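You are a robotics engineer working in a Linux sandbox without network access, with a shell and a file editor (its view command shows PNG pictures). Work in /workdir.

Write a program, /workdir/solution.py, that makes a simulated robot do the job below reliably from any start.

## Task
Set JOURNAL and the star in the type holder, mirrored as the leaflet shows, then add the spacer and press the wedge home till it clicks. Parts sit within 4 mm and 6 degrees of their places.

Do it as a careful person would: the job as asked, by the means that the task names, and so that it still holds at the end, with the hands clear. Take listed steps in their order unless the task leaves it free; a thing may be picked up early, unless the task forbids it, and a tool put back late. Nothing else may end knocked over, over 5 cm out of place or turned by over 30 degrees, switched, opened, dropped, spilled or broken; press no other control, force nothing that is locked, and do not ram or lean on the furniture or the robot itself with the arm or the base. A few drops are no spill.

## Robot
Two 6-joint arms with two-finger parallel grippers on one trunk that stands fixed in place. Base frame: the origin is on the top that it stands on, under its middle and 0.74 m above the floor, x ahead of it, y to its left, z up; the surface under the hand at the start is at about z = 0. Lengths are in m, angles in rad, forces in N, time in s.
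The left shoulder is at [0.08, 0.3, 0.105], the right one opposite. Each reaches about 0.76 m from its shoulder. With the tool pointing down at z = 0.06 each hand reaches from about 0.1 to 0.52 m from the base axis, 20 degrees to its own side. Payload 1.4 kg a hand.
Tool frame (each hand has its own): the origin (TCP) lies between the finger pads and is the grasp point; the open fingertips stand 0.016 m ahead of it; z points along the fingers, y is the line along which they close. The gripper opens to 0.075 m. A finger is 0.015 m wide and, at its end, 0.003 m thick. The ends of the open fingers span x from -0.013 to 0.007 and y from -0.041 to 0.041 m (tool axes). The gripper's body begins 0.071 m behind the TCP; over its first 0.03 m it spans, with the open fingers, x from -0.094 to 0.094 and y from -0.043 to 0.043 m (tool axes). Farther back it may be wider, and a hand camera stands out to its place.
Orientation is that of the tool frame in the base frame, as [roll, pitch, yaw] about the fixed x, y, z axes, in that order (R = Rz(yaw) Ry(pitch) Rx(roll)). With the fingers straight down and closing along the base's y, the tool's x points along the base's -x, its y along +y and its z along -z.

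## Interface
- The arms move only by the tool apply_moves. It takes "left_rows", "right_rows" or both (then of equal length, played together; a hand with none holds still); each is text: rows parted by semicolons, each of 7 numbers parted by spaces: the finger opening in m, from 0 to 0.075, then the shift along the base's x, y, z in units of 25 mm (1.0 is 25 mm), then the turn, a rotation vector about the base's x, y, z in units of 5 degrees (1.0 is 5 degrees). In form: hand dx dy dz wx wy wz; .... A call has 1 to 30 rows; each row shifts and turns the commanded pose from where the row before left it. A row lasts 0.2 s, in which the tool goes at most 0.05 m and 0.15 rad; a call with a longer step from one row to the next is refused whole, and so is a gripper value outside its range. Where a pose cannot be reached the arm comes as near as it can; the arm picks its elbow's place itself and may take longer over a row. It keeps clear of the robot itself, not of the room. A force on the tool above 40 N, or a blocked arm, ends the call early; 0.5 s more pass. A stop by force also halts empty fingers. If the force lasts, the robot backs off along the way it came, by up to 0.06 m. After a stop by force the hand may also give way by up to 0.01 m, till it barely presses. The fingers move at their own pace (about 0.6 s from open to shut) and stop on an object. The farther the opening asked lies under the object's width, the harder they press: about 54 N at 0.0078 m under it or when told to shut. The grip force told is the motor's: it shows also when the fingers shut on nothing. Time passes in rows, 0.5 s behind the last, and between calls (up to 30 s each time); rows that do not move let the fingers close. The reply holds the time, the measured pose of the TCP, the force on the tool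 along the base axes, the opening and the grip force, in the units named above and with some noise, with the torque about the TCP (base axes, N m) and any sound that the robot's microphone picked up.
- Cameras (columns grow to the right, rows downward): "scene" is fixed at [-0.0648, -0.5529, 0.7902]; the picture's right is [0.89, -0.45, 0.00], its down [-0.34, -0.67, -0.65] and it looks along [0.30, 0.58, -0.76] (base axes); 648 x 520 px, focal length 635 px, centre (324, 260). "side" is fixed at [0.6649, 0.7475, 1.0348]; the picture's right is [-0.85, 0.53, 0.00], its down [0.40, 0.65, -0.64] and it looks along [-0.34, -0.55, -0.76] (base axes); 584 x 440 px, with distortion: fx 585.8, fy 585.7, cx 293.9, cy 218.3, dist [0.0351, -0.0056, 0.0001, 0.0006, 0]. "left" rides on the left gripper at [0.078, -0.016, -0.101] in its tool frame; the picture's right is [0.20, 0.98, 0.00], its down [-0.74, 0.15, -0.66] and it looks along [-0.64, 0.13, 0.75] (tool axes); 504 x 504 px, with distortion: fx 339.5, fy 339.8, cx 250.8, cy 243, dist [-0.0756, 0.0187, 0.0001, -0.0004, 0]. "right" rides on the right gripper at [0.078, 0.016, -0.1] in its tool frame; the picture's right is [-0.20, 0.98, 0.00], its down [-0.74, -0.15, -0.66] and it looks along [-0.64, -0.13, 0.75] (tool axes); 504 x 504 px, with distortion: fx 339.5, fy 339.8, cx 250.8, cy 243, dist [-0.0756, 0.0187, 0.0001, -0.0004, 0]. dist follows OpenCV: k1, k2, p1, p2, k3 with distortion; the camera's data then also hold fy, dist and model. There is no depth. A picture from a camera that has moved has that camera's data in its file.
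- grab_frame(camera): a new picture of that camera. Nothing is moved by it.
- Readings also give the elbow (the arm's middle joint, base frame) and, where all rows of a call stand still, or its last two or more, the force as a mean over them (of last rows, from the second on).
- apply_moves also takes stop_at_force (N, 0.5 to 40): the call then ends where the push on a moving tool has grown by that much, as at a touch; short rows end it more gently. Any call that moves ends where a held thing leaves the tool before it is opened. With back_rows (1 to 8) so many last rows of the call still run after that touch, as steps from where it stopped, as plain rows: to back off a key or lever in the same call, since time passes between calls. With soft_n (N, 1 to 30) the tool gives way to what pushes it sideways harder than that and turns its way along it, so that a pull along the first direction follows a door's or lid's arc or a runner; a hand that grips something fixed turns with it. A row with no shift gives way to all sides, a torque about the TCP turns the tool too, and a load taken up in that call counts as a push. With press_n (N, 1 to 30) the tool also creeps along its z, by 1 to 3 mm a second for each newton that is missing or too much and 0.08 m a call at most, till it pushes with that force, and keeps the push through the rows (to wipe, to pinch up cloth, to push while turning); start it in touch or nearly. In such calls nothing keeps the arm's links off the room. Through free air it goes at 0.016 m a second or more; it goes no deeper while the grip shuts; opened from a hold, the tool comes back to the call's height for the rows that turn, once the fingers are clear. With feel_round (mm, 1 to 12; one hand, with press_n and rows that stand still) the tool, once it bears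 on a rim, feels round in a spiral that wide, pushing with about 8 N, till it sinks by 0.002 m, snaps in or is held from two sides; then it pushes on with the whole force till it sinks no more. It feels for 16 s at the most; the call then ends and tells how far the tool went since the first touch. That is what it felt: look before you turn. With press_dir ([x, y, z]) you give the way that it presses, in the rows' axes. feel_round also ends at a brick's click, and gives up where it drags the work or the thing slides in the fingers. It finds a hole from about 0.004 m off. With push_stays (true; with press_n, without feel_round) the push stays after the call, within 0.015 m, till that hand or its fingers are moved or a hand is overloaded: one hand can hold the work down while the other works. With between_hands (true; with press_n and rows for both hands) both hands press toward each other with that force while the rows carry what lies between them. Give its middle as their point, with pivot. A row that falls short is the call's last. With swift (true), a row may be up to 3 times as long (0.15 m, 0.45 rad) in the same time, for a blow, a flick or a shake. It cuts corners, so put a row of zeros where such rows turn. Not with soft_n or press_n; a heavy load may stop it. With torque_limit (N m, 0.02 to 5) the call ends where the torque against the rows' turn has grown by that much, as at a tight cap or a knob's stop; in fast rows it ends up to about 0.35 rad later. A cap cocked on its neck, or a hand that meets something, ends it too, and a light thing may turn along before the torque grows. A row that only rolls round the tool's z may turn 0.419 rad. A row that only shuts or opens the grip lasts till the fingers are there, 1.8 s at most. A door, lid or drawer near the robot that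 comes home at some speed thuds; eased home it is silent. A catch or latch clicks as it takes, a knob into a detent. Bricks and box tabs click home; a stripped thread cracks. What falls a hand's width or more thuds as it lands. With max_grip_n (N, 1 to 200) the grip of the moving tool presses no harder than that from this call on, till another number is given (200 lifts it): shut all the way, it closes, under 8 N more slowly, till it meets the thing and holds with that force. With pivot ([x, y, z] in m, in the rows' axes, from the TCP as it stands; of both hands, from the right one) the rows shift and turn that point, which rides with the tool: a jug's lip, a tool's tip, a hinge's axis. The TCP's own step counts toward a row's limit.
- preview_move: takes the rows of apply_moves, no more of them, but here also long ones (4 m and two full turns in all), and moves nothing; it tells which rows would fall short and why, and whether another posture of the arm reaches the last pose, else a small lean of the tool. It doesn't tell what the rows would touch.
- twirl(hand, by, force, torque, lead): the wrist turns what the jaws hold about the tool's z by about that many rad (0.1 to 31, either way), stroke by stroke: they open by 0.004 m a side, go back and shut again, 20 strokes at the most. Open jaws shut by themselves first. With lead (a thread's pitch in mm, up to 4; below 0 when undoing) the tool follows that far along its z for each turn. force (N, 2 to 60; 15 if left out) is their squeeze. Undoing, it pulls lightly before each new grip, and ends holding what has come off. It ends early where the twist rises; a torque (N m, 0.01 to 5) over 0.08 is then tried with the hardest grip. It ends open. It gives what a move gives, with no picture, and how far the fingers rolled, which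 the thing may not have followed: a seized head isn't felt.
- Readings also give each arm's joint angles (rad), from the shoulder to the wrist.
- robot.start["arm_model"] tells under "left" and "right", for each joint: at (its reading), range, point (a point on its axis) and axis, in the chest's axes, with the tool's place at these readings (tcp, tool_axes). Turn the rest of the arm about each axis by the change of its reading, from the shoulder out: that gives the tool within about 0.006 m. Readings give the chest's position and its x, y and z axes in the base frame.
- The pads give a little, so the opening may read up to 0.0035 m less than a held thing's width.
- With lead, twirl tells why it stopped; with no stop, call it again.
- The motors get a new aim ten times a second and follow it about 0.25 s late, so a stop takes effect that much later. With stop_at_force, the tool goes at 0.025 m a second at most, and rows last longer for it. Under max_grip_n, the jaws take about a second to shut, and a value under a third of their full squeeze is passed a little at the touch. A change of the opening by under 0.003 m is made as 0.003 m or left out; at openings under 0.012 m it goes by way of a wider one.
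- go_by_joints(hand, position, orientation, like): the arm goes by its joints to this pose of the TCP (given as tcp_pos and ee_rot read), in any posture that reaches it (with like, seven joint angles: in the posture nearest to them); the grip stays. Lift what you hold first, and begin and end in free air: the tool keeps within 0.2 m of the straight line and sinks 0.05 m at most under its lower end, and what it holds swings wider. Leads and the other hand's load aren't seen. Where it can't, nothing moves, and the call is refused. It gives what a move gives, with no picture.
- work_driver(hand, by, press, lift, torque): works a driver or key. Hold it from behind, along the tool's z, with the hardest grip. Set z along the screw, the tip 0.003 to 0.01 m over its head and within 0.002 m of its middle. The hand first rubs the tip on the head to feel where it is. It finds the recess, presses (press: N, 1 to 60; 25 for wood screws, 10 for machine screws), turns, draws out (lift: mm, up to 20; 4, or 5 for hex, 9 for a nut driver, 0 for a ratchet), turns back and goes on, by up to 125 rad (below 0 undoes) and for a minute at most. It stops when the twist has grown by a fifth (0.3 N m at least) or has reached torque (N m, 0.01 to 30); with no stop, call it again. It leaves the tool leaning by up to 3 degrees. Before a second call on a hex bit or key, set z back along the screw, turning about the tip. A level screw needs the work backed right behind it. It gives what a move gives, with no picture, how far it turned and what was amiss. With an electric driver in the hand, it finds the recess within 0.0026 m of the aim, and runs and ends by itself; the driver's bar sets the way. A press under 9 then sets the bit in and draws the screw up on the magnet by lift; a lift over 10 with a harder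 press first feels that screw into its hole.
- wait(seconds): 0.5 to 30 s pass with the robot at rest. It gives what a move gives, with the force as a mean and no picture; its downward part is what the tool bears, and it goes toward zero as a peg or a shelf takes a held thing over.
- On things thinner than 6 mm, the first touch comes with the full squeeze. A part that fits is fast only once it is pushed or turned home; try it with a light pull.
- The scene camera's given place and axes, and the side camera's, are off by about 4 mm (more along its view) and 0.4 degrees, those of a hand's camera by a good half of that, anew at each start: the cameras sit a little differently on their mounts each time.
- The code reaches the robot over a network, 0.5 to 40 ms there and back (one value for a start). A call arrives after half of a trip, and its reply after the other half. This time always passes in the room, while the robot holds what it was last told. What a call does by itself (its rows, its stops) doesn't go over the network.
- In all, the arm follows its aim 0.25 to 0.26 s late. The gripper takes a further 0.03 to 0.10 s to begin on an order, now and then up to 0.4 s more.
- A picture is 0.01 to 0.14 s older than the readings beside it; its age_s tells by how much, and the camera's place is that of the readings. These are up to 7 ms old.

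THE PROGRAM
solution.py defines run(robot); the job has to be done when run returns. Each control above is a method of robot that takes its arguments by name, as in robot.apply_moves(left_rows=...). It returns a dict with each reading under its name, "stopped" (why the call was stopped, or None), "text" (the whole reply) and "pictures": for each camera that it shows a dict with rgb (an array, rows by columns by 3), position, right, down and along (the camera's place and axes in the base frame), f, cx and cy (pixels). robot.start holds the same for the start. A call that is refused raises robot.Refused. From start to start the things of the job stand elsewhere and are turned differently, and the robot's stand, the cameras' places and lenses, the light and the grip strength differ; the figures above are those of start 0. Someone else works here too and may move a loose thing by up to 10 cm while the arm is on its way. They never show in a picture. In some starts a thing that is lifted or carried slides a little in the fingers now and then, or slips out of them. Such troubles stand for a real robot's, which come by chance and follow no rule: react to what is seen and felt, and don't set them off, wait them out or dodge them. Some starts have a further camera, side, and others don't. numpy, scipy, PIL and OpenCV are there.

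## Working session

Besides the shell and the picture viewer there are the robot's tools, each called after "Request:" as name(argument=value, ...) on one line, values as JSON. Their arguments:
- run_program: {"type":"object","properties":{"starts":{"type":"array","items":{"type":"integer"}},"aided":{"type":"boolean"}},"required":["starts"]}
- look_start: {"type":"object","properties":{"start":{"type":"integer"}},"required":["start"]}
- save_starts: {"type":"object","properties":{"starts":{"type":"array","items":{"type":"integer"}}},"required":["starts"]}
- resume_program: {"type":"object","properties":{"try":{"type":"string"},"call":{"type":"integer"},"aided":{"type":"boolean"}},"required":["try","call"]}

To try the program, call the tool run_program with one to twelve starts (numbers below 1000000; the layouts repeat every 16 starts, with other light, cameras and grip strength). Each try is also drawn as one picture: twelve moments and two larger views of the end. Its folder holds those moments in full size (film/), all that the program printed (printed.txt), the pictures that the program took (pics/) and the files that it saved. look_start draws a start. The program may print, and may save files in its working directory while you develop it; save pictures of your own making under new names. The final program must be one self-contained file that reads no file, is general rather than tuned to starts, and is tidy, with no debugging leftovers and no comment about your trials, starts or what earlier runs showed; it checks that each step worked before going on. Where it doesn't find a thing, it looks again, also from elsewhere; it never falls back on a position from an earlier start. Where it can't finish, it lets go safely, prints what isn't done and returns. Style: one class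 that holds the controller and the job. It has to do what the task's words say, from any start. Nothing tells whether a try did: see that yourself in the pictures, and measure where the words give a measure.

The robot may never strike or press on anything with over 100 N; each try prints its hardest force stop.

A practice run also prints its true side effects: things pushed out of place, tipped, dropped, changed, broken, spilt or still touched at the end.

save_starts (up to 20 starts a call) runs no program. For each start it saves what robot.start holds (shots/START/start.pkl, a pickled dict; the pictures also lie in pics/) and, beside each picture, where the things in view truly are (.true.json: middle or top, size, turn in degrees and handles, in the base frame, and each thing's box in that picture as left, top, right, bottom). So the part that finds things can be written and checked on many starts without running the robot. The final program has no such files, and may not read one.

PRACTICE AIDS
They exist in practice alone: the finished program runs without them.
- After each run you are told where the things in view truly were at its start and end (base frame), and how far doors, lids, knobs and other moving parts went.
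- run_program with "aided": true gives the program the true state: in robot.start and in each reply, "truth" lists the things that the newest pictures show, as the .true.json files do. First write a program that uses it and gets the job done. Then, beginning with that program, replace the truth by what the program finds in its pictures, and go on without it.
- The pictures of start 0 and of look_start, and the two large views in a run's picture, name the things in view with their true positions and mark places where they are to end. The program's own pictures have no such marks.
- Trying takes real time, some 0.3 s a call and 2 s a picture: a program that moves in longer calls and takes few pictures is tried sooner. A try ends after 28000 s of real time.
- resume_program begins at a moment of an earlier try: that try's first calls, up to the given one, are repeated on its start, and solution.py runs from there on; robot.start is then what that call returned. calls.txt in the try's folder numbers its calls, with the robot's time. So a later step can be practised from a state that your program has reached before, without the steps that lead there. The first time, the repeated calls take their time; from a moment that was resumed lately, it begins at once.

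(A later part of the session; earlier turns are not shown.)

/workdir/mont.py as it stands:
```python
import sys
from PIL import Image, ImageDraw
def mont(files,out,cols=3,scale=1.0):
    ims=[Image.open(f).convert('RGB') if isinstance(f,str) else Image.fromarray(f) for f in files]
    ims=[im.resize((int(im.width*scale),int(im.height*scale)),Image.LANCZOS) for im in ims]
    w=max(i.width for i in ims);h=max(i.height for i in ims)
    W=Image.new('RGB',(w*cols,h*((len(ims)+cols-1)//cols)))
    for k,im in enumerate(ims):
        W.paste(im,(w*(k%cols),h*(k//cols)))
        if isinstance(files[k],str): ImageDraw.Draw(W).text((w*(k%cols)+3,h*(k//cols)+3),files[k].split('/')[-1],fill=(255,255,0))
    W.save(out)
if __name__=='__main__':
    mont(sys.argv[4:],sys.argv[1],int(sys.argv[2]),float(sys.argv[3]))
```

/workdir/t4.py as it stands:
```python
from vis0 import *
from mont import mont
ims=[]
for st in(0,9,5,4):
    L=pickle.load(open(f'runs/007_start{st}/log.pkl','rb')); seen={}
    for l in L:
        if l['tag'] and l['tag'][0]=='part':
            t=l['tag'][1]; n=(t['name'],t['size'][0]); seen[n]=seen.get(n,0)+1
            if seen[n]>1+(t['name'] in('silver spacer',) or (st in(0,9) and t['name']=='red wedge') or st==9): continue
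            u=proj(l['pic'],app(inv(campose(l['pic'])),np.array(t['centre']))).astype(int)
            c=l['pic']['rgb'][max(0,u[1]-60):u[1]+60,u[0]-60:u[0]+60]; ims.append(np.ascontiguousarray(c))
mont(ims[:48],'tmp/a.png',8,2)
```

```bash
cd /workdir && sed -n 520,800p src/d_class.py
```

```text
    def explanations(self, views, name, spot):
        """Ways in which the part may lie near the spot, each with its merit, name, pose and its edges' match."""
        half, found, raised = self.models[name].half, [], self.beside_holder(spot) < 0.03
        search = (0.04, [0, FLOOR, RAIL_TOP, FLOOR + 0.023]) if raised else (0.02, [0, 0.008])
        blocks, home = likely_poses(views, name, spot, *search, self.random), self.locate("holder") @ place_of(name)
        blocks += [(np.inf, home)] * int(length(home[:2, 3] - spot[:2]) < 0.04)
        for (score, block), bonus in zip(blocks, (0.05, 0, 0.05)):
            core = carry(block, corners(half - 3.5 * MM))
            if (score < (25 if name == "spacer" and self.beside_holder(block[:3, 3]) < 0 else 120)
                    or min(box_distance(core, *box).min() for box in self.low_boxes()) < 0):
                continue
            turns = [resting for resting in restings() if np.abs(np.abs(resting) @ half - half).max() < 2.6 * MM]
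            for place in block @ pose(turns[:1] if name == "spacer" else turns):
                fits, votes = [], 0.0
                for view in views:
                    guess = inverse(view.camera) @ place
                    fit = self.fit(view, name, guess, sight_spread(guess, 2 * MM, 0.02, 5 * DEG, 0, UP))
                    if fit is not None and fit.share > 0.35:
                        fits.append(fit.score)
                        votes += face_vote(view, name, view.camera @ fit.pose) * fit.share
                if len(fits) > 1:
                    found.append((np.mean(fits) + bonus + votes / 2, name, place, np.mean(fits)))
        return found

    def examine(self, colour, spot):
        """Looks at a spot from several sides to tell which missing part of this colour lies there, and how."""
        views, self.viewpoints, spot = [], [], np.r_[spot[:2], 0.016]
        for count in range(1, 6):
            view, before = self.look_at(spot, 0.2), self.missing(colour)
            if view is None:
                return
            if self.beside_holder(spot) < 0.15:
                self.track(view, "holder", spread(1.5, 1.5, 0, 0, 0, 1))
            self.take_in(view)
            near = [blob.spot for blob in self.strays(view)
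                    if blob.colour == colour and length(blob.spot - spot) < 0.06]
            names, views = self.missing(colour), views + [view]
            if not names or not (near or names == before and (views[1:] or self.beside_holder(spot) < 0.03)):
                return
            spot = min(near, key=lambda other: length(other - spot), default=spot)
            alike = [name for name in self.things if COLOURS.get(name, "grey") == colour]
            view.clues = clues(view, colour, self.solids(alike), self.solids(self.on("table", "holder", *HANDS)),
                               self.solids(["holder"]))
            if count > (2 if names[1:] else 1):
                found = [entry for name in names for entry in self.explanations(views, name, spot)]
                if not found or self.decide(found, view, 0.04 * (5 - count)):
                    return

    def decide(self, explanations, view, lead):
        """Takes the best explanation into the filter if it has this lead over all that differ from it."""
        merit, name, place, match = max(explanations, key=lambda entry: entry[0])
        rivals = [other[0] for other in explanations if other[1] != name
                  or length(difference(other[2], place @ twins_of(name))[:, 3:]).min() > 30 * DEG]
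        if match < LEAST_MATCH[name] or merit - max(rivals, default=0) < lead:
            return False
        level, lowest = np.abs(place[2, :3]).max() > np.cos(2 * DEG), carry(place, self.models[name].hull)[:, 2].min()
        if level and lowest < 2 * MM:
            self.put_on_table(name, place, 5)
        else:
            parent = "holder" if self.beside_holder(place[:3, 3]) < 0 else "table"
            self.put(name, parent, inverse(self.locate(parent)) @ place, spread(2, 2, 2, 6, 6, 6))
            self.unchecked += [name] * (parent == "holder")
        self.track(view, name)
        return True

    def find_holder(self, views=None):
        """Finds the holder in the fixed cameras' pictures or else all over the table, and measures it."""
        self.measure_holder(views or self.overviews())
        if self.holder_lost:
            self.measure_holder(list(self.scan(self.locate("holder")[:3, 3])))
        if self.holder_lost:
            raise RuntimeError("it isn't to be seen")

    def measure_holder(self, views):
        guess, _ = coarse_search(views, HOLDER_MARKS)
        self.put("holder", "table", guess, spread(8, 8, 0.05, 0.02, 0.02, 2))
        for hand in sorted(HANDS, key=lambda hand: -length(self.arms[hand].base - guess[:3, 3])):
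            for _ in range(2):
                view = self.look_at(carry(self.locate("holder"), [0, 0.02, FLOOR]), 0.25, [hand])
                if view is None:
                    break
                guess = inverse(view.camera) @ coarse_search([view], HOLDER_MARKS)[0]
                fit = self.fit(view, "holder", guess, sight_spread(guess, 4 * MM, 0.04, 3 * DEG, 2 * DEG, view.camera[2, :3]))
                if fit is not None and fit.score > 0.5:
                    self.fuse(view, "holder", fit)
                    self.holder_lost = False

    def survey(self):
        for hand, arm in self.arms.items():
            swing = arm.joints[0] * arm.sign * np.sign(arm.base[1])
            self.send(hand, timed(arm, joint_path(arm, arm.aim, self.folded(hand, swing)), 0.04))
            self.rest(hand)
            self.calibrate_camera(hand)
        for camera in self.cameras:
            self.snap(camera)
        views = self.overviews()
        self.leaflet = coarse_search(views, LEAFLET_MARKS, 0.01)[0]
        self.find_holder(views)
        self.hints = [blob for view in views for blob in self.strays(view)]

    def follow_hints(self, colour):
        """Examines the noted spots of a colour, first those seen often and nearby, till no such part is missing."""
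        looked = []
        while self.missing(colour):
            done = looked + [self.locate(name)[:3, 3] for name in self.on("table") if COLOURS[name] == colour]
            spots = [hint.spot[:2] for hint in self.hints if hint.colour == colour
                     and all(length(hint.spot[:2] - other[:2]) > 0.018 for other in done)]
            if not spots:
                return
            sightings = (cdist(spots, spots) < 0.025).sum(1).clip(0, 3)
            ways = length(spots - (looked[-1] if looked else spots[0]))
            looked.append(spots[np.argmin(ways - 0.3 * sightings)])
            self.examine(colour, looked[-1])

    def scan(self, first):
        """Pictures of the whole table from the hands, beginning near a spot."""
        spots = GROUND[::20, ::20].reshape(-1, 3)
        spots = spots[self.on_table(spots, -0.05) & (cdist(spots, [arm.base for arm in self.arms.values()]).min(1) < 0.7)]
        for spot in sorted(spots, key=lambda spot: length(spot - first)):
            view = self.look_at(spot, 0.26)
            if view is not None:
                yield view

    def search(self, colour):
        """Looks for missing parts at the noted spots, with the fixed cameras, on the holder and all over the table."""
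        first = self.last_seen.pop(self.missing(colour)[0], None)
        if first is not None:
            self.examine(colour, first)
        self.follow_hints(colour)
        if self.missing(colour):
            self.hints = [blob for view in self.overviews() for blob in self.strays(view)]
            self.follow_hints(colour)
        for along in (-0.07, 0, 0.07):
            if self.missing(colour):
                self.examine(colour, carry(self.locate("holder"), [along, 0, 0]))
        views = self.scan(self.locate("holder")[:3, 3] if first is None else first)
        while self.missing(colour):
            view, self.hints = next(views, None), []
            if view is None:
                raise RuntimeError(f"{', '.join(self.missing(colour))} can't be seen")
            self.take_in(view)
            self.follow_hints(colour)

    # ---- planning

    def holding_costs(self, name, hand, tools, opening, exact=True):
        """What speaks against holding the part with the tool at these poses and coming down to them."""
        arm, shape, tools = self.arms[hand], tools.shape[:-2], tools.reshape(-1, 4, 4)
        costs = np.full(len(tools), np.inf)
        chosen = np.flatnonzero(tools[:, 2, 2] < -0.5)
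        joints = self.reach(hand, self.raised(hand, tools[chosen], [[0], [HOVER]]))
        margin = leeway(arm, joints).min(0)
        chosen, joints, margin = chosen[margin > 0], joints[:, margin > 0], margin[margin > 0]
        if len(chosen):
            outline = hand_balls(opening, np.sign(arm.mount[1, 3]))
            room = (tools[chosen, 2, :3] @ outline[:, :3].T - outline[:, 3]).min(1) + tools[chosen, 2, 3]
            free, berth = room > 0.5 * MM, np.ones(len(room))
            if exact and free.any():
                low, high = (self.clearance(hand, level[free], opening, name) for level in joints)
                room[free], berth[free] = np.minimum(low, high - [[8 * MM], [0]])
            lean = np.arccos(-tools[chosen, 2, 2].clip(-1, 1))
            awkward = ((lean / (30 * DEG)) ** 2 + 8 * (0.22 - margin).clip(0) + (6 - room / MM).clip(0) ** 2 / 10
                       + 2 * (2 - room / MM).clip(0) + (35 - berth / MM).clip(0) ** 2 / 250)
            costs[chosen] = np.where((room > 0.5 * MM) & (berth > 2 * MM), awkward, np.inf)
        return costs.reshape(shape)

    def stages(self, name, rotations):
        """Poses on free parts of the table at which the part may be put down to be taken anew."""
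        spots = GROUND[::3, ::3].reshape(-1, 3) + 0.015 * UP
        spots = spots[self.on_table(spots, 0.08) & (spots[:, 0] > 0.11)]
        room = np.min([box_distance(spots, *box) for box in self.low_boxes(name)]
                      + [box_distance(spots, *box) - 0.06 for box in self.leaflet_boxes()], 0)
        reach = np.array([np.abs(length(spots - arm.base) - 0.33) for arm in self.arms.values()])
        ways = length(spots - self.locate(name)[:3, 3]) + length(spots - self.locate("holder")[:3, 3])
        chosen = []
        for awkward in (reach.max(0), *reach):
            costs = 8 * awkward + ways + 30 * (0.08 - room).clip(0) + np.where(room > 0.04, 0, np.inf)
            for _ in range(3):
                chosen.append(spots[costs.argmin()])
                costs = costs + 10 * (length(spots - chosen[-1]) < 0.07)
        return np.array([pose(turn(2, heading) @ rotation, (*spot[:2], np.abs(rotation[2]) @ self.models[name].half))
                         for rotation in rotations for spot in np.unique(chosen, axis=0)
                         for heading in np.arange(0, 360, 30) * DEG])

    def plan(self, name, aside=False):
        """The hand, the grasp and the target of the part's next move, which is to its place or to a stage."""
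        model, place, holding = self.models[name], self.locate(name), self.things[name].parent
        tools, weakness = grasps_of(model)

        def costs_at(places, exact=True, opening=2 * model.half.max() + 16 * MM):
            return np.stack([self.holding_costs(name, hand, places[:, None] @ tools, opening, exact)
                             for hand in HANDS], 1)

        if holding in HANDS:
            tools, weakness = np.r_[tools, [self.relative(holding, name)]], np.r_[weakness, 9]
            here = np.full((len(HANDS), len(tools)), np.inf)
            here[HANDS.index(holding), -1] = 0
        else:
            here = costs_at(place[None])[0] + weakness
        goals = place_of(name) @ twins_of(name)
        grazing = 8 * (-(goals[:, None, None] @ tools)[..., 2, 0] - 0.4).clip(0)
        across = np.where(np.abs(tools[:, 1, 1]) > 0.99, grazing, np.inf)
        there = costs_at(self.locate("holder") @ shift(z=MM) @ goals, opening=25 * MM) + across

        def best(onward, targets):
            """The cheapest first move that the robot's body allows, with its cost and its target's number."""
            while True:
                total = here + onward
                target, hand, grasp = np.unravel_index(total.argmin(), total.shape)
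                similar = length(difference(tools, tools[grasp]) * [10, 10, 10, 1, 1, 1]) < 0.1
                if np.isfinite(total.min()) and holding not in HANDS and self.meets_body(HANDS[hand], place @ tools[grasp]):
                    here[hand, similar] = np.inf
                elif np.isfinite(total.min()) and self.meets_body(HANDS[hand], targets[target] @ tools[grasp]):
                    onward[target, hand, similar] = np.inf
                else:
                    return total.min(), target, HANDS[hand], tools[grasp]

        direct_cost, goal, *grip = best(there + (np.inf if aside else 0), self.locate("holder") @ goals)
        direct = (*grip, "holder", goals[goal]) if np.isfinite(direct_cost) else None
        if direct_cost < 6:
            return direct
        level = squared(place, 2)[:3, :3]
        on_the_way = [level] * int(level[2, 2] < 0.9) + list(turn(1, [np.pi / 2, -np.pi / 2])) * int(level[2, 2] < -0.9)
        stages = self.stages(name, [np.eye(3), *on_the_way])
        via, checked, there = costs_at(stages, False), set(), there.min(0) + weakness
        while True:
            to_go = (via + there).min((1, 2))
            onward = (via + to_go[:, None, None]).min(0) + weakness + 3
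            cost, stage, *grip = best(via + np.minimum(to_go, (via + onward).min((1, 2)))[:, None, None] + 1, stages)
            if cost >= direct_cost:
                return direct
            if stage in checked:
                return *grip, "table", stages[stage]
            checked.add(stage)
            via[stage] = costs_at(stages[stage][None])[0]

    # ---- handling

    def width(self, name, tool):
        """The part's width between fingers whose tool has this pose in the part's frame."""
        return 2 * self.models[name].half @ np.abs(tool[:3, 1])

    def check_room(self, name, hand, tool, opening):
        joints = self.reach(hand, tool, 0.0)
        if np.isnan(joints).any() or self.clearance(hand, joints[None], opening, name).min() < -0.5 * MM:
            raise RuntimeError(f"the {hand} hand has no room")

    def pick(self, name, hand, grasp):
        width = self.width(name, grasp)

        def tool(height):
            return shift(z=height) @ self.locate(name) @ grasp

        self.hover(hand, tool(0), width + 18 * MM)
        for height, tolerance in ((HOVER, np.inf), (20 * MM, 2 * MM), (0, MM)):
            for _ in range(3):
                if height < HOVER:
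                    self.settle(hand, tool(height), tolerance)
                view = self.snap(hand)
                if self.track(view, name) is False and not self.track(view, name, spread(6, 6, 1, 1, 1, 6)):
                    known = self.things[name]
                    self.take_in(view)
                    if self.things[name] is known:
                        self.lose(name)
                    raise RuntimeError("it isn't where it was")
                if height == HOVER:
                    self.take_in(view)
                    self.check_room(name, hand, tool(0), width + 14 * MM)
                if self.miss(hand, tool(height)) < 1.5 * tolerance:
                    break
        held, on_faces = self.relative(name, hand), np.abs(grasp[:3, 1]).max() > 0.99
        held = squared(held, 1) if on_faces else held
        held[1, 3] = 0
        self.set_fingers(hand, max(0, width - (9 if on_faces else 10) * MM))
        if not -6 * MM < self.reply[f"{hand}_grip_width"] - width < 2 * MM:
            self.set_fingers(hand, width + 18 * MM)
            self.lose(name)
            raise RuntimeError("the fingers didn't close on it")
        self.put(name, hand, held, spread(0.8, 0.3, 0.8, 0.7, 2, 0.7 if on_faces else 4))
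        self.rise(hand)
        self.look_in_hand(name, hand)
```

```bash
cd /workdir && sed -n 800,1030p src/d_class.py; cat src/z_debug.py; cat tmp/off.py tmp/t3.py
```

```text
        self.look_in_hand(name, hand)

    def look_in_hand(self, name, hand):
        """Takes a picture and refines the held part, which may have slid."""
        view = self.snap(hand)
        self.loosen(name, spread(0.3, 0.05, 0.3, 0.1, 0.7, 0.1))
        if not (self.track(view, name) or self.track(view, name, spread(4, 0.3, 4, 0.5, 12, 0.5))):
            raise RuntimeError("it isn't seen in the hand")
        return view

    def look_at_line(self, view):
        """Refines the holder, which may have moved, and the last part in it."""
        self.loosen("holder", spread(0.2, 0.2, 0, 0, 0, 0.1))
        if self.track(view, "holder") is False and not self.track(view, "holder", spread(6, 6, 0, 0, 0, 3)):
            self.holder_lost = True
            raise RuntimeError("the holder isn't where it was")
        for name in self.on("holder")[-1:]:
            self.track(view, name, spread(0.5, 0, 0, 0, 0, 0))

    def let_go(self, name, hand):
        """Opens the fingers; the caller tells the filter where the part now rests."""
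        opening = self.width(name, self.relative(hand, name)) + 10 * MM
        self.put(name, "table", self.locate(name), spread(2, 2, 2, 3, 3, 3))
        self.set_fingers(hand, opening)

    def put_down(self, name, hand, place):
        """Puts the part on the table; unless it is then seen to lie as meant, it has to be looked for anew."""
        def tool(height):
            return shift(z=height) @ place @ self.relative(hand, name)

        self.hover(hand, tool(0))
        view = self.snap(hand)
        self.track(view, name, spread(1, 0.1, 1, 0.2, 3, 0.2))
        self.take_in(view)
        if min(box_distance(place[:3, 3], *box) for box in self.low_boxes()) < 25 * MM:
            raise RuntimeError("the spot isn't free")
        self.settle(hand, tool(10 * MM), 1.5 * MM)
        self.lower(hand, tool(-MM))
        left = self.locate(name)
        self.let_go(name, hand)
        self.put_on_table(name, left, 3)
        self.rise(hand)
        view = self.snap(hand)
        if not (self.track(view, name) and (name not in GLYPHS or face_vote(view, name, self.locate(name)) > 0.1)):
            self.lose(name)

    def steer(self, name, hand, goal, tolerance):
        """Brings the held part to this pose in the holder by sight, and tells how far off it still is."""
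        for _ in range(4):
            self.settle(hand, self.locate("holder") @ goal @ self.relative(hand, name), tolerance[:2].min(), 2)
            self.look_at_line(self.look_in_hand(name, hand))
            error = difference(self.relative(name, "holder"), goal)
            if np.all(np.abs(error) < tolerance):
                break
        return error

    def gap_middle(self, name):
        """The middle of the free stretch of the channel around the part's place."""
        along, ends = place_of(name)[0, 3], [-CHANNEL[0], CHANNEL[0]]
        for other in self.on("holder"):
            ends += list(carry(self.relative(other, "holder"), self.models[other].hull)[:, 0])
        return (max(end for end in ends if end < along) + min(end for end in ends if end >= along)) / 2

    def insert(self, name, hand, place):
        """Lowers the part into the channel, if there is room a little short of its place, and slides it there."""
        short = np.clip(place[0, 3] - self.gap_middle(name), -MM, 4 * MM)
        entry = shift(-short) @ place

        def tool(goal, height):
            return self.locate("holder") @ shift(z=height) @ goal @ self.relative(hand, name)

        self.hover(hand, tool(entry, 0))
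        self.look_at_line(self.look_in_hand(name, hand))
        self.check_room(name, hand, tool(place, MM), 30 * MM)
        self.steer(name, hand, shift(z=28 * MM) @ entry, spread(2, 2, 3, 3, 3, 3))
        if name == "wedge":
            entry = shift(max(-short, 0.3 * MM)) @ place
        self.steer(name, hand, shift(z=12 * MM) @ entry, spread(1 if short < 2 * MM else 1.5, 0.8, 2, 2, 2, 1.5))
        self.lower(hand, tool(entry, 2 * MM))
        self.look_at_line(self.look_in_hand(name, hand))
        if self.relative(name, "holder")[2, 3] - place[2, 3] > (8.5 if name == "wedge" else 6) * MM:
            raise RuntimeError("it doesn't go into the channel")
        if short > 2 * MM and name != "wedge":
            goal = shift(list(SIZES).index(name) * 0.12 * MM + 0.3 * MM) @ place
            self.steer(name, hand, shift(z=2.5 * MM) @ goal, spread(0.8, 1.5, 2.5, 3, 3, 3))
        self.lower(hand, shift(z=place[2, 3] - self.relative(name, "holder")[2, 3]) @ self.locate(hand))
        if name == "wedge":
            self.press(hand)
        left = shift(self.relative(name, "holder")[0, 3] - place[0, 3]) @ place
        self.let_go(name, hand)
        self.put(name, "holder", left, spread(1.5, 0.5, 1.5, 2, 2, 2))
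        self.unchecked = self.on("holder") if name == "spacer" else self.unchecked + [name]
        self.rise(hand, 45 * MM)
        self.check_line(self.snap(hand))

    def press(self, hand):
        """Pushes the held wedge straight down, harder and harder till it clicks."""
        arm, start = self.arms[hand], self.arms[hand].aim
        foot = self.relative("wedge", hand) @ shift(z=-self.models["wedge"].half[2])
        heights = (forward(arm, start + 1e-6 * np.eye(7, 6, -1)) @ foot)[:, 2, 3]
        per_newton = (heights[0] - heights[1:]) / 1e-6 / STIFFNESS
        for force in range(6, 35, 4):
            self.send(hand, [start + force * per_newton] * 3)
            if self.clicked:
                break
        self.send(hand, timed(arm, np.array([arm.aim, start]), 0.012))
        if not self.clicked:
            raise RuntimeError("it didn't click")

    def check_line(self, view=None):
        """Makes sure of the unchecked parts in the holder, if need be from elsewhere."""
        misses = collections.Counter()
        for _ in range(4):
            if self.unchecked and view is None:
                view = self.look_at(self.locate(self.unchecked[0])[:3, 3], 0.2)
            if view is not None:
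                self.look_at_line(view)
                for name in list(self.unchecked):
                    seen = self.seen_in_line(view, name)
                    misses[name] += seen is False
                    if seen:
                        self.unchecked.remove(name)
            view = None
        unseen, self.unchecked = self.unchecked, []
        for name in unseen:
            if misses[name] > 1 or name not in self.seated:
                self.lose(name)

    def seen_in_line(self, view, name):
        """Whether the part is seen in the holder, or None if it is out of sight; notes if it sits in its place."""
        if name == "wedge" and self.clicked:
            return True
        seen = self.track(view, name, spread(1, 0.2, 0.2, 0.5, 0.5, 1))
        if seen is False:
            seen = self.track(view, name, spread(4, 2, 3, 6, 6, 6))
        if not seen:
            return seen
        errors = difference(self.relative(name, "holder"), place_of(name) @ twins_of(name))
        if not np.all(np.abs(errors) < spread(3.6, 2, 3.5, 5, 5, 5), 1).any() or name == "wedge":
            self.seated.discard(name)
            return True
        if name in GLYPHS and face_vote(view, name, self.locate(name)) < 0.05:
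            return False
        self.seated.add(name)
        self.put(name, "holder", shift(errors[0, 0]) @ place_of(name), spread(0.6, 0.3, 0.1, 0.3, 0.3, 0.7))
        return True

    def move(self, name):
        """Takes the part to its place or to a stage on the way there; if it can't, moves a neighbour aside."""
        wanted, plan = name, self.plan(name)
        ways = {other: length(self.relative(other, name)[:3, 3]) for other in self.on("table") if other != name}
        for other in sorted(ways, key=ways.get):
            if plan is None and ways[other] < 0.1 and not self.on(*HANDS):
                name, plan = other, self.plan(other, aside=True)
        if plan is None:
            if wanted not in self.on(*HANDS):
                self.lose(wanted)
            raise RuntimeError("no grasp brings it to the holder")
        hand, grasp, parent, place = plan
        if name not in self.on(hand):
            self.pick(name, hand, grasp)
        (self.insert if parent == "holder" else self.put_down)(name, hand, place)

    # ---- the job

    def recover(self):
        """Lifts a hand that is still down among the things, without the wedge if that has clicked."""
        for hand in HANDS:
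            if self.clicked and self.on(hand):
                self.let_go("wedge", hand)
            height = carry(self.locate(hand), FINGERTIP)[2]
            if height < HOVER:
                self.rise(hand, HOVER + 25 * MM - height)

    def steps_left(self):
        """What is still to do, in order: each step in words, as a method and with its arguments."""
        steps = [("survey the table", self.survey)] * (self.leaflet is None)
        steps += [("find the holder", self.find_holder)] * self.holder_lost
        steps += [(f"set {name}", self.move, name) for name in self.on(*HANDS)]
        steps += [(f"find {self.missing(colour)[0]}", self.search, colour) for colour in LARGEST_BLOB if self.missing(colour)]
        steps += [(f"check {name}", self.check_line) for name in self.unchecked]
        done = self.seated | ({"wedge"} if self.clicked else set())
        return steps + [(f"set {name}", self.move, name) for name in SIZES if name not in done]

    def attempt(self, task, step, *arguments):
        try:
            self.recover()
            step(*arguments)
        except (RuntimeError, self.robot.Refused) as trouble:
            print(f"Trouble ({task}): {trouble}")
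            return False
        return True

    def set_aside(self):
        for name in self.on(*HANDS):
            hand, stages = self.things[name].parent, self.stages(name, [squared(self.locate(name), 2)[:3, :3]])
            costs = self.holding_costs(name, hand, stages @ self.relative(hand, name), 0.04)
            self.put_down(name, hand, stages[costs.argmin()])

    def free_hands(self):
        for _ in range(4):
            if self.on(*HANDS):
                self.attempt("put the part down", self.set_aside)

    def work(self):
        tries, troubles = collections.Counter(), collections.Counter()
        while not self.clicked:
            task, *step = self.steps_left()[0]
            tries[task] += 1
            if tries[task] > 25 or troubles[task] >= (2 if task.startswith("find") else 10):
                break
            if not self.attempt(task, *step):
                troubles[task] += 1
                if troubles[task] % 2 == 0 or self.holder_lost:
                    self.free_hands()
        self.free_hands()
        for hand, arm in self.arms.items():
            if arm.parked is not None:
                self.attempt(f"draw the {hand} hand back", self.follow, hand, arm.parked, WIDE_OPEN)
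        left = dict.fromkeys(task for task, *_ in self.steps_left())
        print("Not done: " + "; ".join(left) if left else "The line is set and the wedge has clicked home.")


def run(robot):
    Typesetter(robot).work()
import pickle, time, traceback, os
np.set_printoptions(suppress=True, precision=2, linewidth=200, legacy='1.25')
_W={15:'J',22:'O',20:'U',19:'R',21:'N',24:'A',16:'L',25:'star'}
def truth_name(t):
    n=t['name']
    return 'holder' if 'holder' in n else 'leaflet' if 'leaflet' in n else 'spacer' if 'spacer' in n else 'wedge' if 'wedge' in n else _W.get(round(t['size'][0]*1e3),n)
import builtins
_OUT=[]
def print(*a,loud=False,**k):
    t=' '.join(str(x) for x in a)
    if _OUT: _OUT[0].write(t+'\n'); _OUT[0].flush()
    if loud or not _OUT or t.startswith(('Trouble','Not done','The line','TRUTH','calls','Traceback')): builtins.print(t if not _OUT else t[:400] if not t.startswith('Traceback') else t[-700:],**k)
def mmdeg(v): return np.round(np.asarray(v)/spread(1,1,1,1,1,1),1)
class Rec:
    def __init__(s,robot): s.r=robot; s.start=robot.start; s.Refused=robot.Refused; s.log=[]; s.truth={}; s.n=0; s.note(s.start)
    def note(s,r):
        for t in r.get('truth') or []: s.truth[truth_name(t)]=t
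    def __getattr__(s,k):
        def f(**a):
            r=getattr(s.r,k)(**a); s.n+=1; s.log.append((k,a,r)); s.note(r)
            if k=='preview_move':
                if 'short' in r['text']: print('   #%d'%s.n,r['text'][:150]) if Dbg.V>1 else 0
            elif k!='grab_frame':
                ex=[l for l in r['text'].split('\n') if not l.startswith(('left_','right_','chest','time')) and 'allow a turn' not in l]
                if ex or r.get('stopped'): print('   #%d'%s.n,k,r.get('stopped'),ex)
            return r
        return f
class Dbg(Typesetter):
    V=1; DRAW=False; RESUME=None; AFTER=None
    def keep(s):
        if type(s.robot.r).__name__=='Replay': return
        os.makedirs('ck',exist_ok=True); d={k:v for k,v in vars(s).items() if k not in('robot','models','last')}; d['hints']=[SimpleNamespace(colour=h.colour,spot=h.spot) for h in s.hints]; d['reply']={k:v for k,v in s.reply.items() if k!='pictures'}
        pickle.dump(d,open('ck/%d.pkl'%s.robot.n,'wb'))
    def attempt(s,task,*a):
        s.keep(); t=s.robot.n; s.say('-- begin',task) if s.V>1 else 0; ok=super().attempt(task,*a)
        if s.V>0: s.say('-- end',task,'from',t)
        return ok
    def press(s,hand):
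        s.pressing=True
        try: super().press(hand)
        finally: s.pressing=False; s.say('PRESSED',s.clicked)
    pressing=False
    def send(s,hand,*a,**k):
        super().send(hand,*a,**k)
        if s.pressing: s.say('   push',(s.locate('holder')[:3,:3].T@s.reply[hand+'_force']).round(1),s.off('wedge'),(s.robot.truth.get('wedge') or {}).get('tilt'),(s.robot.truth.get('wedge') or {}).get('centre'))
    def say(s,*a): print('#%d t%.0f'%(s.robot.n,s.reply.get('time',0)),*a)
    def fit(s,view,name,guess,cov):
        f=super().fit(view,name,guess,cov); s.last=f
        if f is not None and s.DRAW: s.draw(view,name,f)
        return f
    def draw(s,view,name,f):
        if not hasattr(view,'canvas'): view.canvas=cv2.resize(np.uint8(255*(view.image/view.image.max())**.7),None,fx=2,fy=2,interpolation=cv2.INTER_CUBIC); view.n=s.robot.n
        for q in f.pixels: cv2.circle(view.canvas,np.int32(((q+.5)*2-.5)*8),7,(0,0,255) if name!='holder' else (255,0,0),-1,cv2.LINE_AA,3)
        os.makedirs('ov',exist_ok=True); cv2.imwrite('ov/%03d.jpg'%view.n,view.canvas[:800,:,::-1])
    def track(s,view,name,*a):
        r=super().track(view,name,*a)
        if r is False or (r is None and s.V>0): s.say('  track',name,r,s.last and (round(s.last.score,2),round(s.last.share,2),s.last.count))
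        return r
    def fuse(s,view,name,fit,*a):
        e=s.expect(view.hand,name)[0]; d=difference(fit.pose,e); rng=length(fit.measured[:3,3])/length(e[:3,3])-1
        o=super().fuse(view,name,fit,*a)
        s.stats.append((s.robot.n,name,s.things[name].parent if name in s.things else '',fit.score,o,rng,length(e[:3,3])))
        if s.V>1 or o>30 or a: s.say('  fuse',view.hand[0],name,'sc %.2f n%d odd %.0f'%(fit.score,fit.count,o),mmdeg(d),'range %.1f%%'%(rng*100))
        return o
    def identify(s,view,spot):
        n=super().identify(view,spot)
        if s.V>0: s.say(' identify',spot[:2].round(3).tolist(),n,s.vs(n) if n else '')
        return n
    def examine(s,colour,spot):
        s.say(' examine',colour,spot[:2].round(3).tolist()); super().examine(colour,spot)
    def decide(s,ex,view,lead):
        r=super().decide(ex,view,lead); ex=sorted(ex,key=lambda e:-e[0]); n=ex[0][1]
        s.say('  decide',r,[(e[1],round(e[0],2),round(e[3],2)) for e in ex[:4]],(s.vs(n),s.things[n].parent) if r else '')
        return r
    def seen_in_line(s,view,name):
        r=super().seen_in_line(view,name)
        if not r or s.V>1: s.say('  seen',name,r,'vote %.2f'%face_vote(view,name,s.locate(name)))
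        return r
    def vs(s,n):
        t=s.robot.truth.get(n)
        if not t: return ''
        M=s.locate(n) if n!='leaflet' else s.leaflet; M=M@shift(y={'holder':.059,'leaflet':.0965}.get(n,0))
        return 'vs truth %s %.0f tilt %.0f/%.0f'%(((M[:3,3]-t['centre'])*1e3).round(),(np.arctan2(M[1,0],M[0,0])/DEG-t['yaw']+180)%360-180,np.arccos(M[2,2].clip(-1,1))/DEG,t.get('tilt',0))
    def survey(s):
        super().survey(); s.say('survey done; outward',[round(s.outward(h)/DEG) for h in HANDS],s.vs('holder'),'|',s.vs('leaflet'))
    def plan(s,name,aside=False):
        t0=time.time(); n0=s.robot.n; r=super().plan(name,aside)
        if r is None: s.say('plan',name,'NONE'); return
        h,g,par,pl=r; T=s.locate(name)@g; U=s.locate(par)@pl@g
        ln=lambda T:np.arcsin(-T[2,0])/DEG
        if s.V>0 or par=='table': s.say('plan',name,h,par,'lean %.0f -> %.0f'%(ln(T),ln(U)),'DIAG'*int(np.abs(g[:3,1]).max()<.99),'tip',(carry(g,FINGERTIP)*1e3).round(1),'camside %.1f'%(inverse(s.locate('holder'))@U)[0,0],(pl[:2,3].round(2) if par=='table' else ''),'%.1fs'%(time.time()-t0),s.robot.n-n0)
        return h,g,par,pl
    def look_in_hand(s,name,hand):
        v=super().look_in_hand(name,hand); st=mmdeg(s.state[s.slots[name]])
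        if s.V>1 or np.abs(st).max()>2: s.say('  in hand',name,st,'w',s.reply[hand+'_grip_width'],s.reply[hand+'_finger_force'])
        return v
    def off(s,name):
        R=s.relative(name,'holder'); return mmdeg(min((difference(R,place_of(name)@t) for t in twins_of(name)),key=lambda d:length(d[3:])))
    def look_at_line(s,view,*a):
        super().look_at_line(view,*a)
        for name in s.on(view.hand):
            if s.V>0: s.say('  held',name,s.off(name),'F',s.reply[view.hand+'_force'])
    def settle(s,hand,tool,tol,tries=3):
        n=s.robot.n; super().settle(hand,tool,tol,tries)
        if s.V>1: s.say('  settle',s.robot.n-n,'miss %.2f'%(s.miss(hand,tool)*1e3))
    def insert(s,name,hand,place):
        super().insert(name,hand,place)
        if name not in s.things: return
        if s.V>0 or np.abs(s.off(name)).max()>2.5: s.say('SET',name,s.off(name))
def report(tr):
    if 'holder' not in tr: return
    t=tr['holder']; H=pose(turn(2,t['yaw']*DEG),np.array(t['centre'])*[1,1,0])@shift(y=-.059)
    print('TRUTH',' | '.join('%s %s y%.0f t%d'%(n,((carry(inverse(H),tr[n]['centre'])-place_of(n)[:3,3])*1e3).round().astype(int).tolist(),(tr[n]['yaw']-t['yaw']+180)%360-180,tr[n]['tilt']) for n in SIZES if n in tr))
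def run(robot):
    if type(robot).__name__!='Replay': _OUT[:]=[open('v.txt','w')]
    rec=Rec(robot); t0=time.time(); Dbg.stats=[]
    if Dbg.RESUME:
        ru,rec.n=Dbg.RESUME; rec.start=pickle.load(open('/workdir/runs/%s/start.pkl'%ru,'rb')); d=Dbg(rec); vars(d).update(pickle.load(open('/workdir/runs/%s/ck/%d.pkl'%(ru,rec.n),'rb'))); d.seated=d.seated or {n for n in d.on('holder') if n!='wedge'}
    else: d=Dbg(rec)
    if type(robot).__name__!='Replay': pickle.dump(dict(rec.start),open('start.pkl','wb'))
    try:
        d.work(); d.keep()
        if Dbg.AFTER: Dbg.AFTER(d)
    except Exception: print(traceback.format_exc())
    if type(robot).__name__=='Replay': return d
    rec.grab_frame(camera='scene'); report(rec.truth); print('calls',rec.n,'real %.0f'%(time.time()-t0),'sim %.0f'%d.reply['time'])
    for k,a,r in rec.log:
        for p in (r.get('pictures') or {}).values(): p['rgb']=cv2.imencode('.png',p['rgb'])[1]
    pickle.dump((dict(rec.start),[(k,a,dict(r)) for k,a,r in rec.log],Dbg.stats),open('log.pkl','wb'))
import sys,pickle,glob; sys.path.insert(0,'/workdir')
import replay,numpy as np
G=replay.load(); globals().update(G); Dbg.stats=[]
class Fake:
    class Refused(Exception): pass
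    def grab_frame(s,camera): return s.r
def restore(run,n):
    R=replay.Replay(run); f=Fake(); f.start=R.start; s=Dbg(Rec(f)); d=glob.glob(f'/workdir/runs/{run}*')[0]
    n=max(k for k in [int(p.split('/')[-1][:-4]) for p in glob.glob(d+'/ck/*.pkl')] if k<=n)
    vars(s).update(pickle.load(open(d+'/ck/%d.pkl'%n,'rb'))); s.fake=f; s.log=R.log; s.at=n; return s
def views(s,upto):
    for i in range(s.at,upto):
        k,a,r=s.log[i]; s.at=i+1; s.robot.note(r)
        if k=='apply_moves':
            s.reply=r
            for h in HANDS:
                if h+'_rows' in a: s.note_tool(h,read_tool(r,h))
        if k=='grab_frame':
            for p in r['pictures'].values():
                if p['rgb'].ndim<3: p['rgb']=cv2.imdecode(p['rgb'],1)
            s.fake.r=r; s.robot.n=i; v=s.snap(a['camera']); v.n=i+1; yield v
def show(ims,cols,f='/workdir/tmp/m.png'):
    ims=list(ims); ims+=[0*ims[0]]*(-len(ims)%cols); cv2.imwrite(f,np.vstack([np.hstack(ims[k:k+cols]) for k in range(0,len(ims),cols)])[...,::-1])
exec(open('/workdir/tmp/off.py').read())
def why(run,n,name,drop=()):
    s=restore(run,n)
    for d in drop: s.things.pop(d)
    P=s.locate(name); tools,weak=grasps_of(s.models[name]); T=P@tools; print(name,P[:3,3],np.arctan2(P[1,0],P[0,0])/DEG)
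    for h in HANDS:
        ch=np.flatnonzero(T[:,2,2]<-.5); j=s.reach(h,s.raised(h,T[ch],[[0],[HOVER]])); m=leeway(s.arms[h],j).min(0)
        ok=ch[m>0]; c=s.holding_costs(name,h,T,.041); print(h,'reach',len(ok),'finite',np.isfinite(c).sum())
        if len(ok):
            lo,hi=(s.clearance(h,l[m>0],.041,name) for l in j); rows={}
            for i,k in enumerate(ok):
                key=(round(np.arctan2(-T[k,0,1],T[k,1,1])/DEG),round(np.arcsin(-T[k,2,0])/DEG)); v=np.r_[lo[:,i],hi[:,i]]*1e3
                if key not in rows or v.min()>rows[key][0].min(): rows[key]=(v,c[k],m[m>0][i])
            for k in sorted(rows): print('  ',k,rows[k][0].round(),'cost %.1f margin %.2f'%rows[k][1:])
    return s
if __name__=='__main__':
    why('018_start2',401,'N'); s=why('018_start4',134,'O'); print(s.leaflet,s.vs('leaflet'))
```

```bash
cd /workdir && cat runs/023_start9/v.txt | cut -c1-220 | head -80; cat runs/023_start9/calls.txt | sed -n 30,80p | cut -c1-150
```

```text
#38 t46 survey done; outward [70, 70] vs truth [ -2.   4. -12.] 2 tilt 0/0 | vs truth [   6.    8. -133.] -0 tilt 0/0
#38 t46 -- end survey the table from 0
#38 t46  examine brass [0.421, 0.529]
#41 t50  identify [0.403, 0.53] N vs truth [-9.  6. -1.] 2 tilt 0/0
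#41 t50  examine brass [0.313, 0.514]
#44 t52  identify [0.296, 0.512] U vs truth [-8.  6. -0.] 1 tilt 0/0
#44 t52  examine brass [0.453, 0.35]
#47 t54   track holder None None
#47 t54  identify [0.48, 0.25] star vs truth [-4. 12. -1.] 1 tilt 0/0
#47 t54  identify [0.437, 0.352] A vs truth [-7.  9. -1.] 2 tilt 0/0
#47 t54  examine brass [0.558, 0.311]
#50 t58  identify [0.571, 0.309] L vs truth [-5. 11. -1.] 1 tilt 0/0
#50 t58  examine brass [0.135, -0.014]
#53 t62   track holder None None
#53 t62  identify [0.123, -0.027] R vs truth [-2. -0. -0.] 1 tilt 0/0
#53 t62  examine brass [0.153, -0.178]
#56 t64  identify [0.145, -0.189] O vs truth [ 2.  1. -0.] 1 tilt 0/0
#56 t64  examine brass [-0.074, 0.047]
#59 t72  identify [-0.083, 0.036] J vs truth [-1. -1. -1.] 2 tilt 0/0
#59 t72 -- end find J from 38
#59 t72  examine red [0.203, -0.085]
Trouble (find wedge): the left arm finds no free way
#61 t72 -- end find wedge from 59
#61 t72  examine red [0.203, -0.085]
#67 t98   decide True [('wedge', 0.87, 0.82), ('wedge', 0.87, 0.82), ('wedge', 0.82, 0.82), ('wedge', 0.82, 0.82)] ('vs truth [1. 5. 0.] -171 tilt 90/90', 'table')
#67 t98 -- end find wedge from 61
#67 t98  examine grey [0.033, -0.14]
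#73 t110   decide True [('spacer', 0.89, 0.84), ('spacer', 0.85, 0.85)] ('vs truth [-2. -2. -1.] 1 tilt 0/0', 'table')
#73 t110 -- end find spacer from 67
#89 t110 plan J left table lean -22 -> -22  tip [ 0.   3.3 -2.5] camside 0.9 [0.21 0.02] 10.5s 16
Trouble (set J): the left arm finds no free way
#89 t110 -- end set J from 73
#133 t110 plan J left table lean -30 -> -30  tip [ 0.   3.  -2.9] camside 0.8 [0.36 0.17] 20.8s 44
Trouble (set J): the left arm finds no free way
#133 t110 -- end set J from 89
#213 t110 plan J left table lean 30 -> 30  tip [ 0.   3.  -2.9] camside -0.9 [0.24 0.02] 31.2s 80
Trouble (set J): the left arm finds no free way
#213 t110 -- end set J from 133
#311 t110 plan J left table lean -37 -> -38  tip [ 0.  -0.6 -0.8] camside -0.5 [0.36 0.44] 35.6s 98
Trouble (set J): the left arm finds no free way
#311 t110 -- end set J from 213
#336 t110 plan J left table lean 37 -> 38  tip [ 0.   3.8 -1.6] camside -0.7 [0.12 0.05] 13.1s 25
Trouble (set J): the left arm finds no free way
#336 t110 -- end set J from 311
#358 t110 plan J left table lean -15 -> -15  tip [ 0.   3.6 -2. ] camside 0.8 [0.21 0.02] 11.1s 22
Trouble (set J): the left arm finds no free way
#358 t110 -- end set J from 336
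#453 t110 plan J left table lean -45 -> -45  tip [0.  0.7 6.4] camside -0.4 [0.36 0.44] 22.7s 95
Trouble (set J): the left arm finds no free way
#453 t110 -- end set J from 358
#490 t110 plan J left table lean 45 -> 45  tip [ 0.  -0.7 -0.7] camside -0.1 [0.21 0.02] 14.3s 37
Trouble (set J): the left arm finds no free way
#490 t110 -- end set J from 453
#777 t110 plan J right table lean 0 -> -0 DIAG tip [-3.4  2.  -1. ] camside 0.4 [0.24 0.02] 54.6s 287
Trouble (set J): the right arm finds no free way
#777 t110 -- end set J from 490
#836 t110 plan J right table lean -15 -> -15 DIAG tip [-0.6  0.3  2.4] camside 0.4 [0.24 0.02] 17.4s 59
Trouble (set J): the right arm finds no free way
#836 t110 -- end set J from 777
#838 t205 -- end draw the right hand back from 836
Not done: set J; set O; set U; set R; set N; set A; set L; set star; set spacer; set wedge
TRUTH J [270, -59, -14] y-155 t0 | O [238, 258, -14] y-115 t0 | U [-272, -221, -14] y78 t0 | R [201, 113, -14] y25 t0 | N [-330, -172, -14] y-2 t0 | A [-230, -5, -14] y158 t0 | L [-292, 106, -14] y110 t0 | star [-162, 10
calls 839 real 390 sim 205
30 30.3 s grab_frame
31 31.3 s preview_move
32 36.8 s apply_moves
33 36.8 s preview_move
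34 43.0 s apply_moves
35 43.0 s grab_frame
36 43.7 s preview_move
37 46.2 s apply_moves
38 46.2 s grab_frame
39 47.4 s preview_move
40 50.3 s apply_moves
41 50.3 s grab_frame
42 50.5 s preview_move
43 52.2 s apply_moves
44 52.2 s grab_frame
45 52.4 s preview_move
46 54.5 s apply_moves
47 54.5 s grab_frame
48 54.9 s preview_move
49 57.6 s apply_moves
50 57.6 s grab_frame
51 57.9 s preview_move
52 61.8 s apply_moves
53 61.8 s grab_frame
54 62.1 s preview_move
55 64.2 s apply_moves
56 64.2 s grab_frame
57 66.5 s preview_move
58 71.6 s apply_moves
59 71.6 s grab_frame
60 82.4 s preview_move
61 82.5 s preview_move
62 87.3 s preview_move
63 93.2 s apply_moves
64 93.2 s grab_frame
65 93.6 s preview_move
66 98.1 s apply_moves
67 98.1 s grab_frame
68 99.1 s preview_move
69 101.0 s apply_moves
70 101.0 s grab_frame
71 104.1 s preview_move
72 110.2 s apply_moves
73 110.2 s grab_frame
74 113.2 s preview_move
75 113.2 s preview_move
76 113.2 s preview_move
77 113.2 s preview_move
78 113.7 s preview_move
79 113.7 s preview_move
80 113.7 s preview_move
```

```bash
cd /workdir; cat tmp/t4.py; cat tmp/lg.py
```

```text
exec(open('/workdir/tmp/off.py').read())
def parts(s,hand,joints,opening):
    links,own=s.balls(hand,joints,opening); moving,fixed=np.concatenate([links[:,4:],own],1),s.robot_balls(hand); fixed=fixed[fixed[:,3]>0]
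    to_fixed=(cdist(moving[...,:3].reshape(-1,3),fixed[:,:3])-fixed[:,3]).min(1).reshape(len(joints),-1)
    up=(length(own[:,:,None,:3]-links[:,None,:5,:3])-links[:,None,:5,3]).min(2)
    w=dict(fixed=to_fixed-moving[...,3:].sum(-1)+6*MM,upper=up-own[...,3:].sum(-1)+6*MM,wall=s.to_walls(moving)[:,None])
    for i,b in enumerate(s.leaflet_boxes()): w['leaf%d'%i]=box_distance(moving[...,:3],*b)-moving[...,3]-5*MM
    return {k:(round(v.min()*1e3),int(v.argmin())) for k,v in w.items()}
s=restore('018_start4',134); P=s.locate('O')
for yaw in (-85,5,95,185):
  for lean in (-40,-30,-15,0,15,30,45):
    T=pose(pointing(yaw*DEG,lean*DEG),P[:3,3]+[0,0,.002])@shift(*-FINGERTIP); j=s.reach('right',T[None],-9)
    if np.isnan(j).any(): continue
    print(yaw,lean,j.round(2),round(leeway(s.arms['right'],j)[0],2),parts(s,'right',j,.041))
print(s.arms['right'].limits, len(hand_balls(.04,1)))
import sys,pickle,glob,numpy as np
st,log,_=pickle.load(open(glob.glob(f'/workdir/runs/{sys.argv[1]}*')[0]+'/log.pkl','rb'))
for i in range(int(sys.argv[2])-1,int(sys.argv[3])):
    k,a,r=log[i]
    if k=='apply_moves':
        h='left' if 'left_rows' in a else 'right'; rows=np.array([x.split() for x in a[h+'_rows'].split(';')],float)
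        print(i+1,h[0],len(rows),'cmd',(rows[:,1:4].sum(0)*25).round(1),a.get('press_n',''),'pos',(np.array(r[h+'_tcp_pos'])*1e3).round(1),'rot',np.degrees(r[h+'_ee_rot']).round(0),'F',r[h+'_force'],'w',r[h+'_grip_width'],r.get('heard') or '')
    elif k=='grab_frame': print(i+1,'pic')
```

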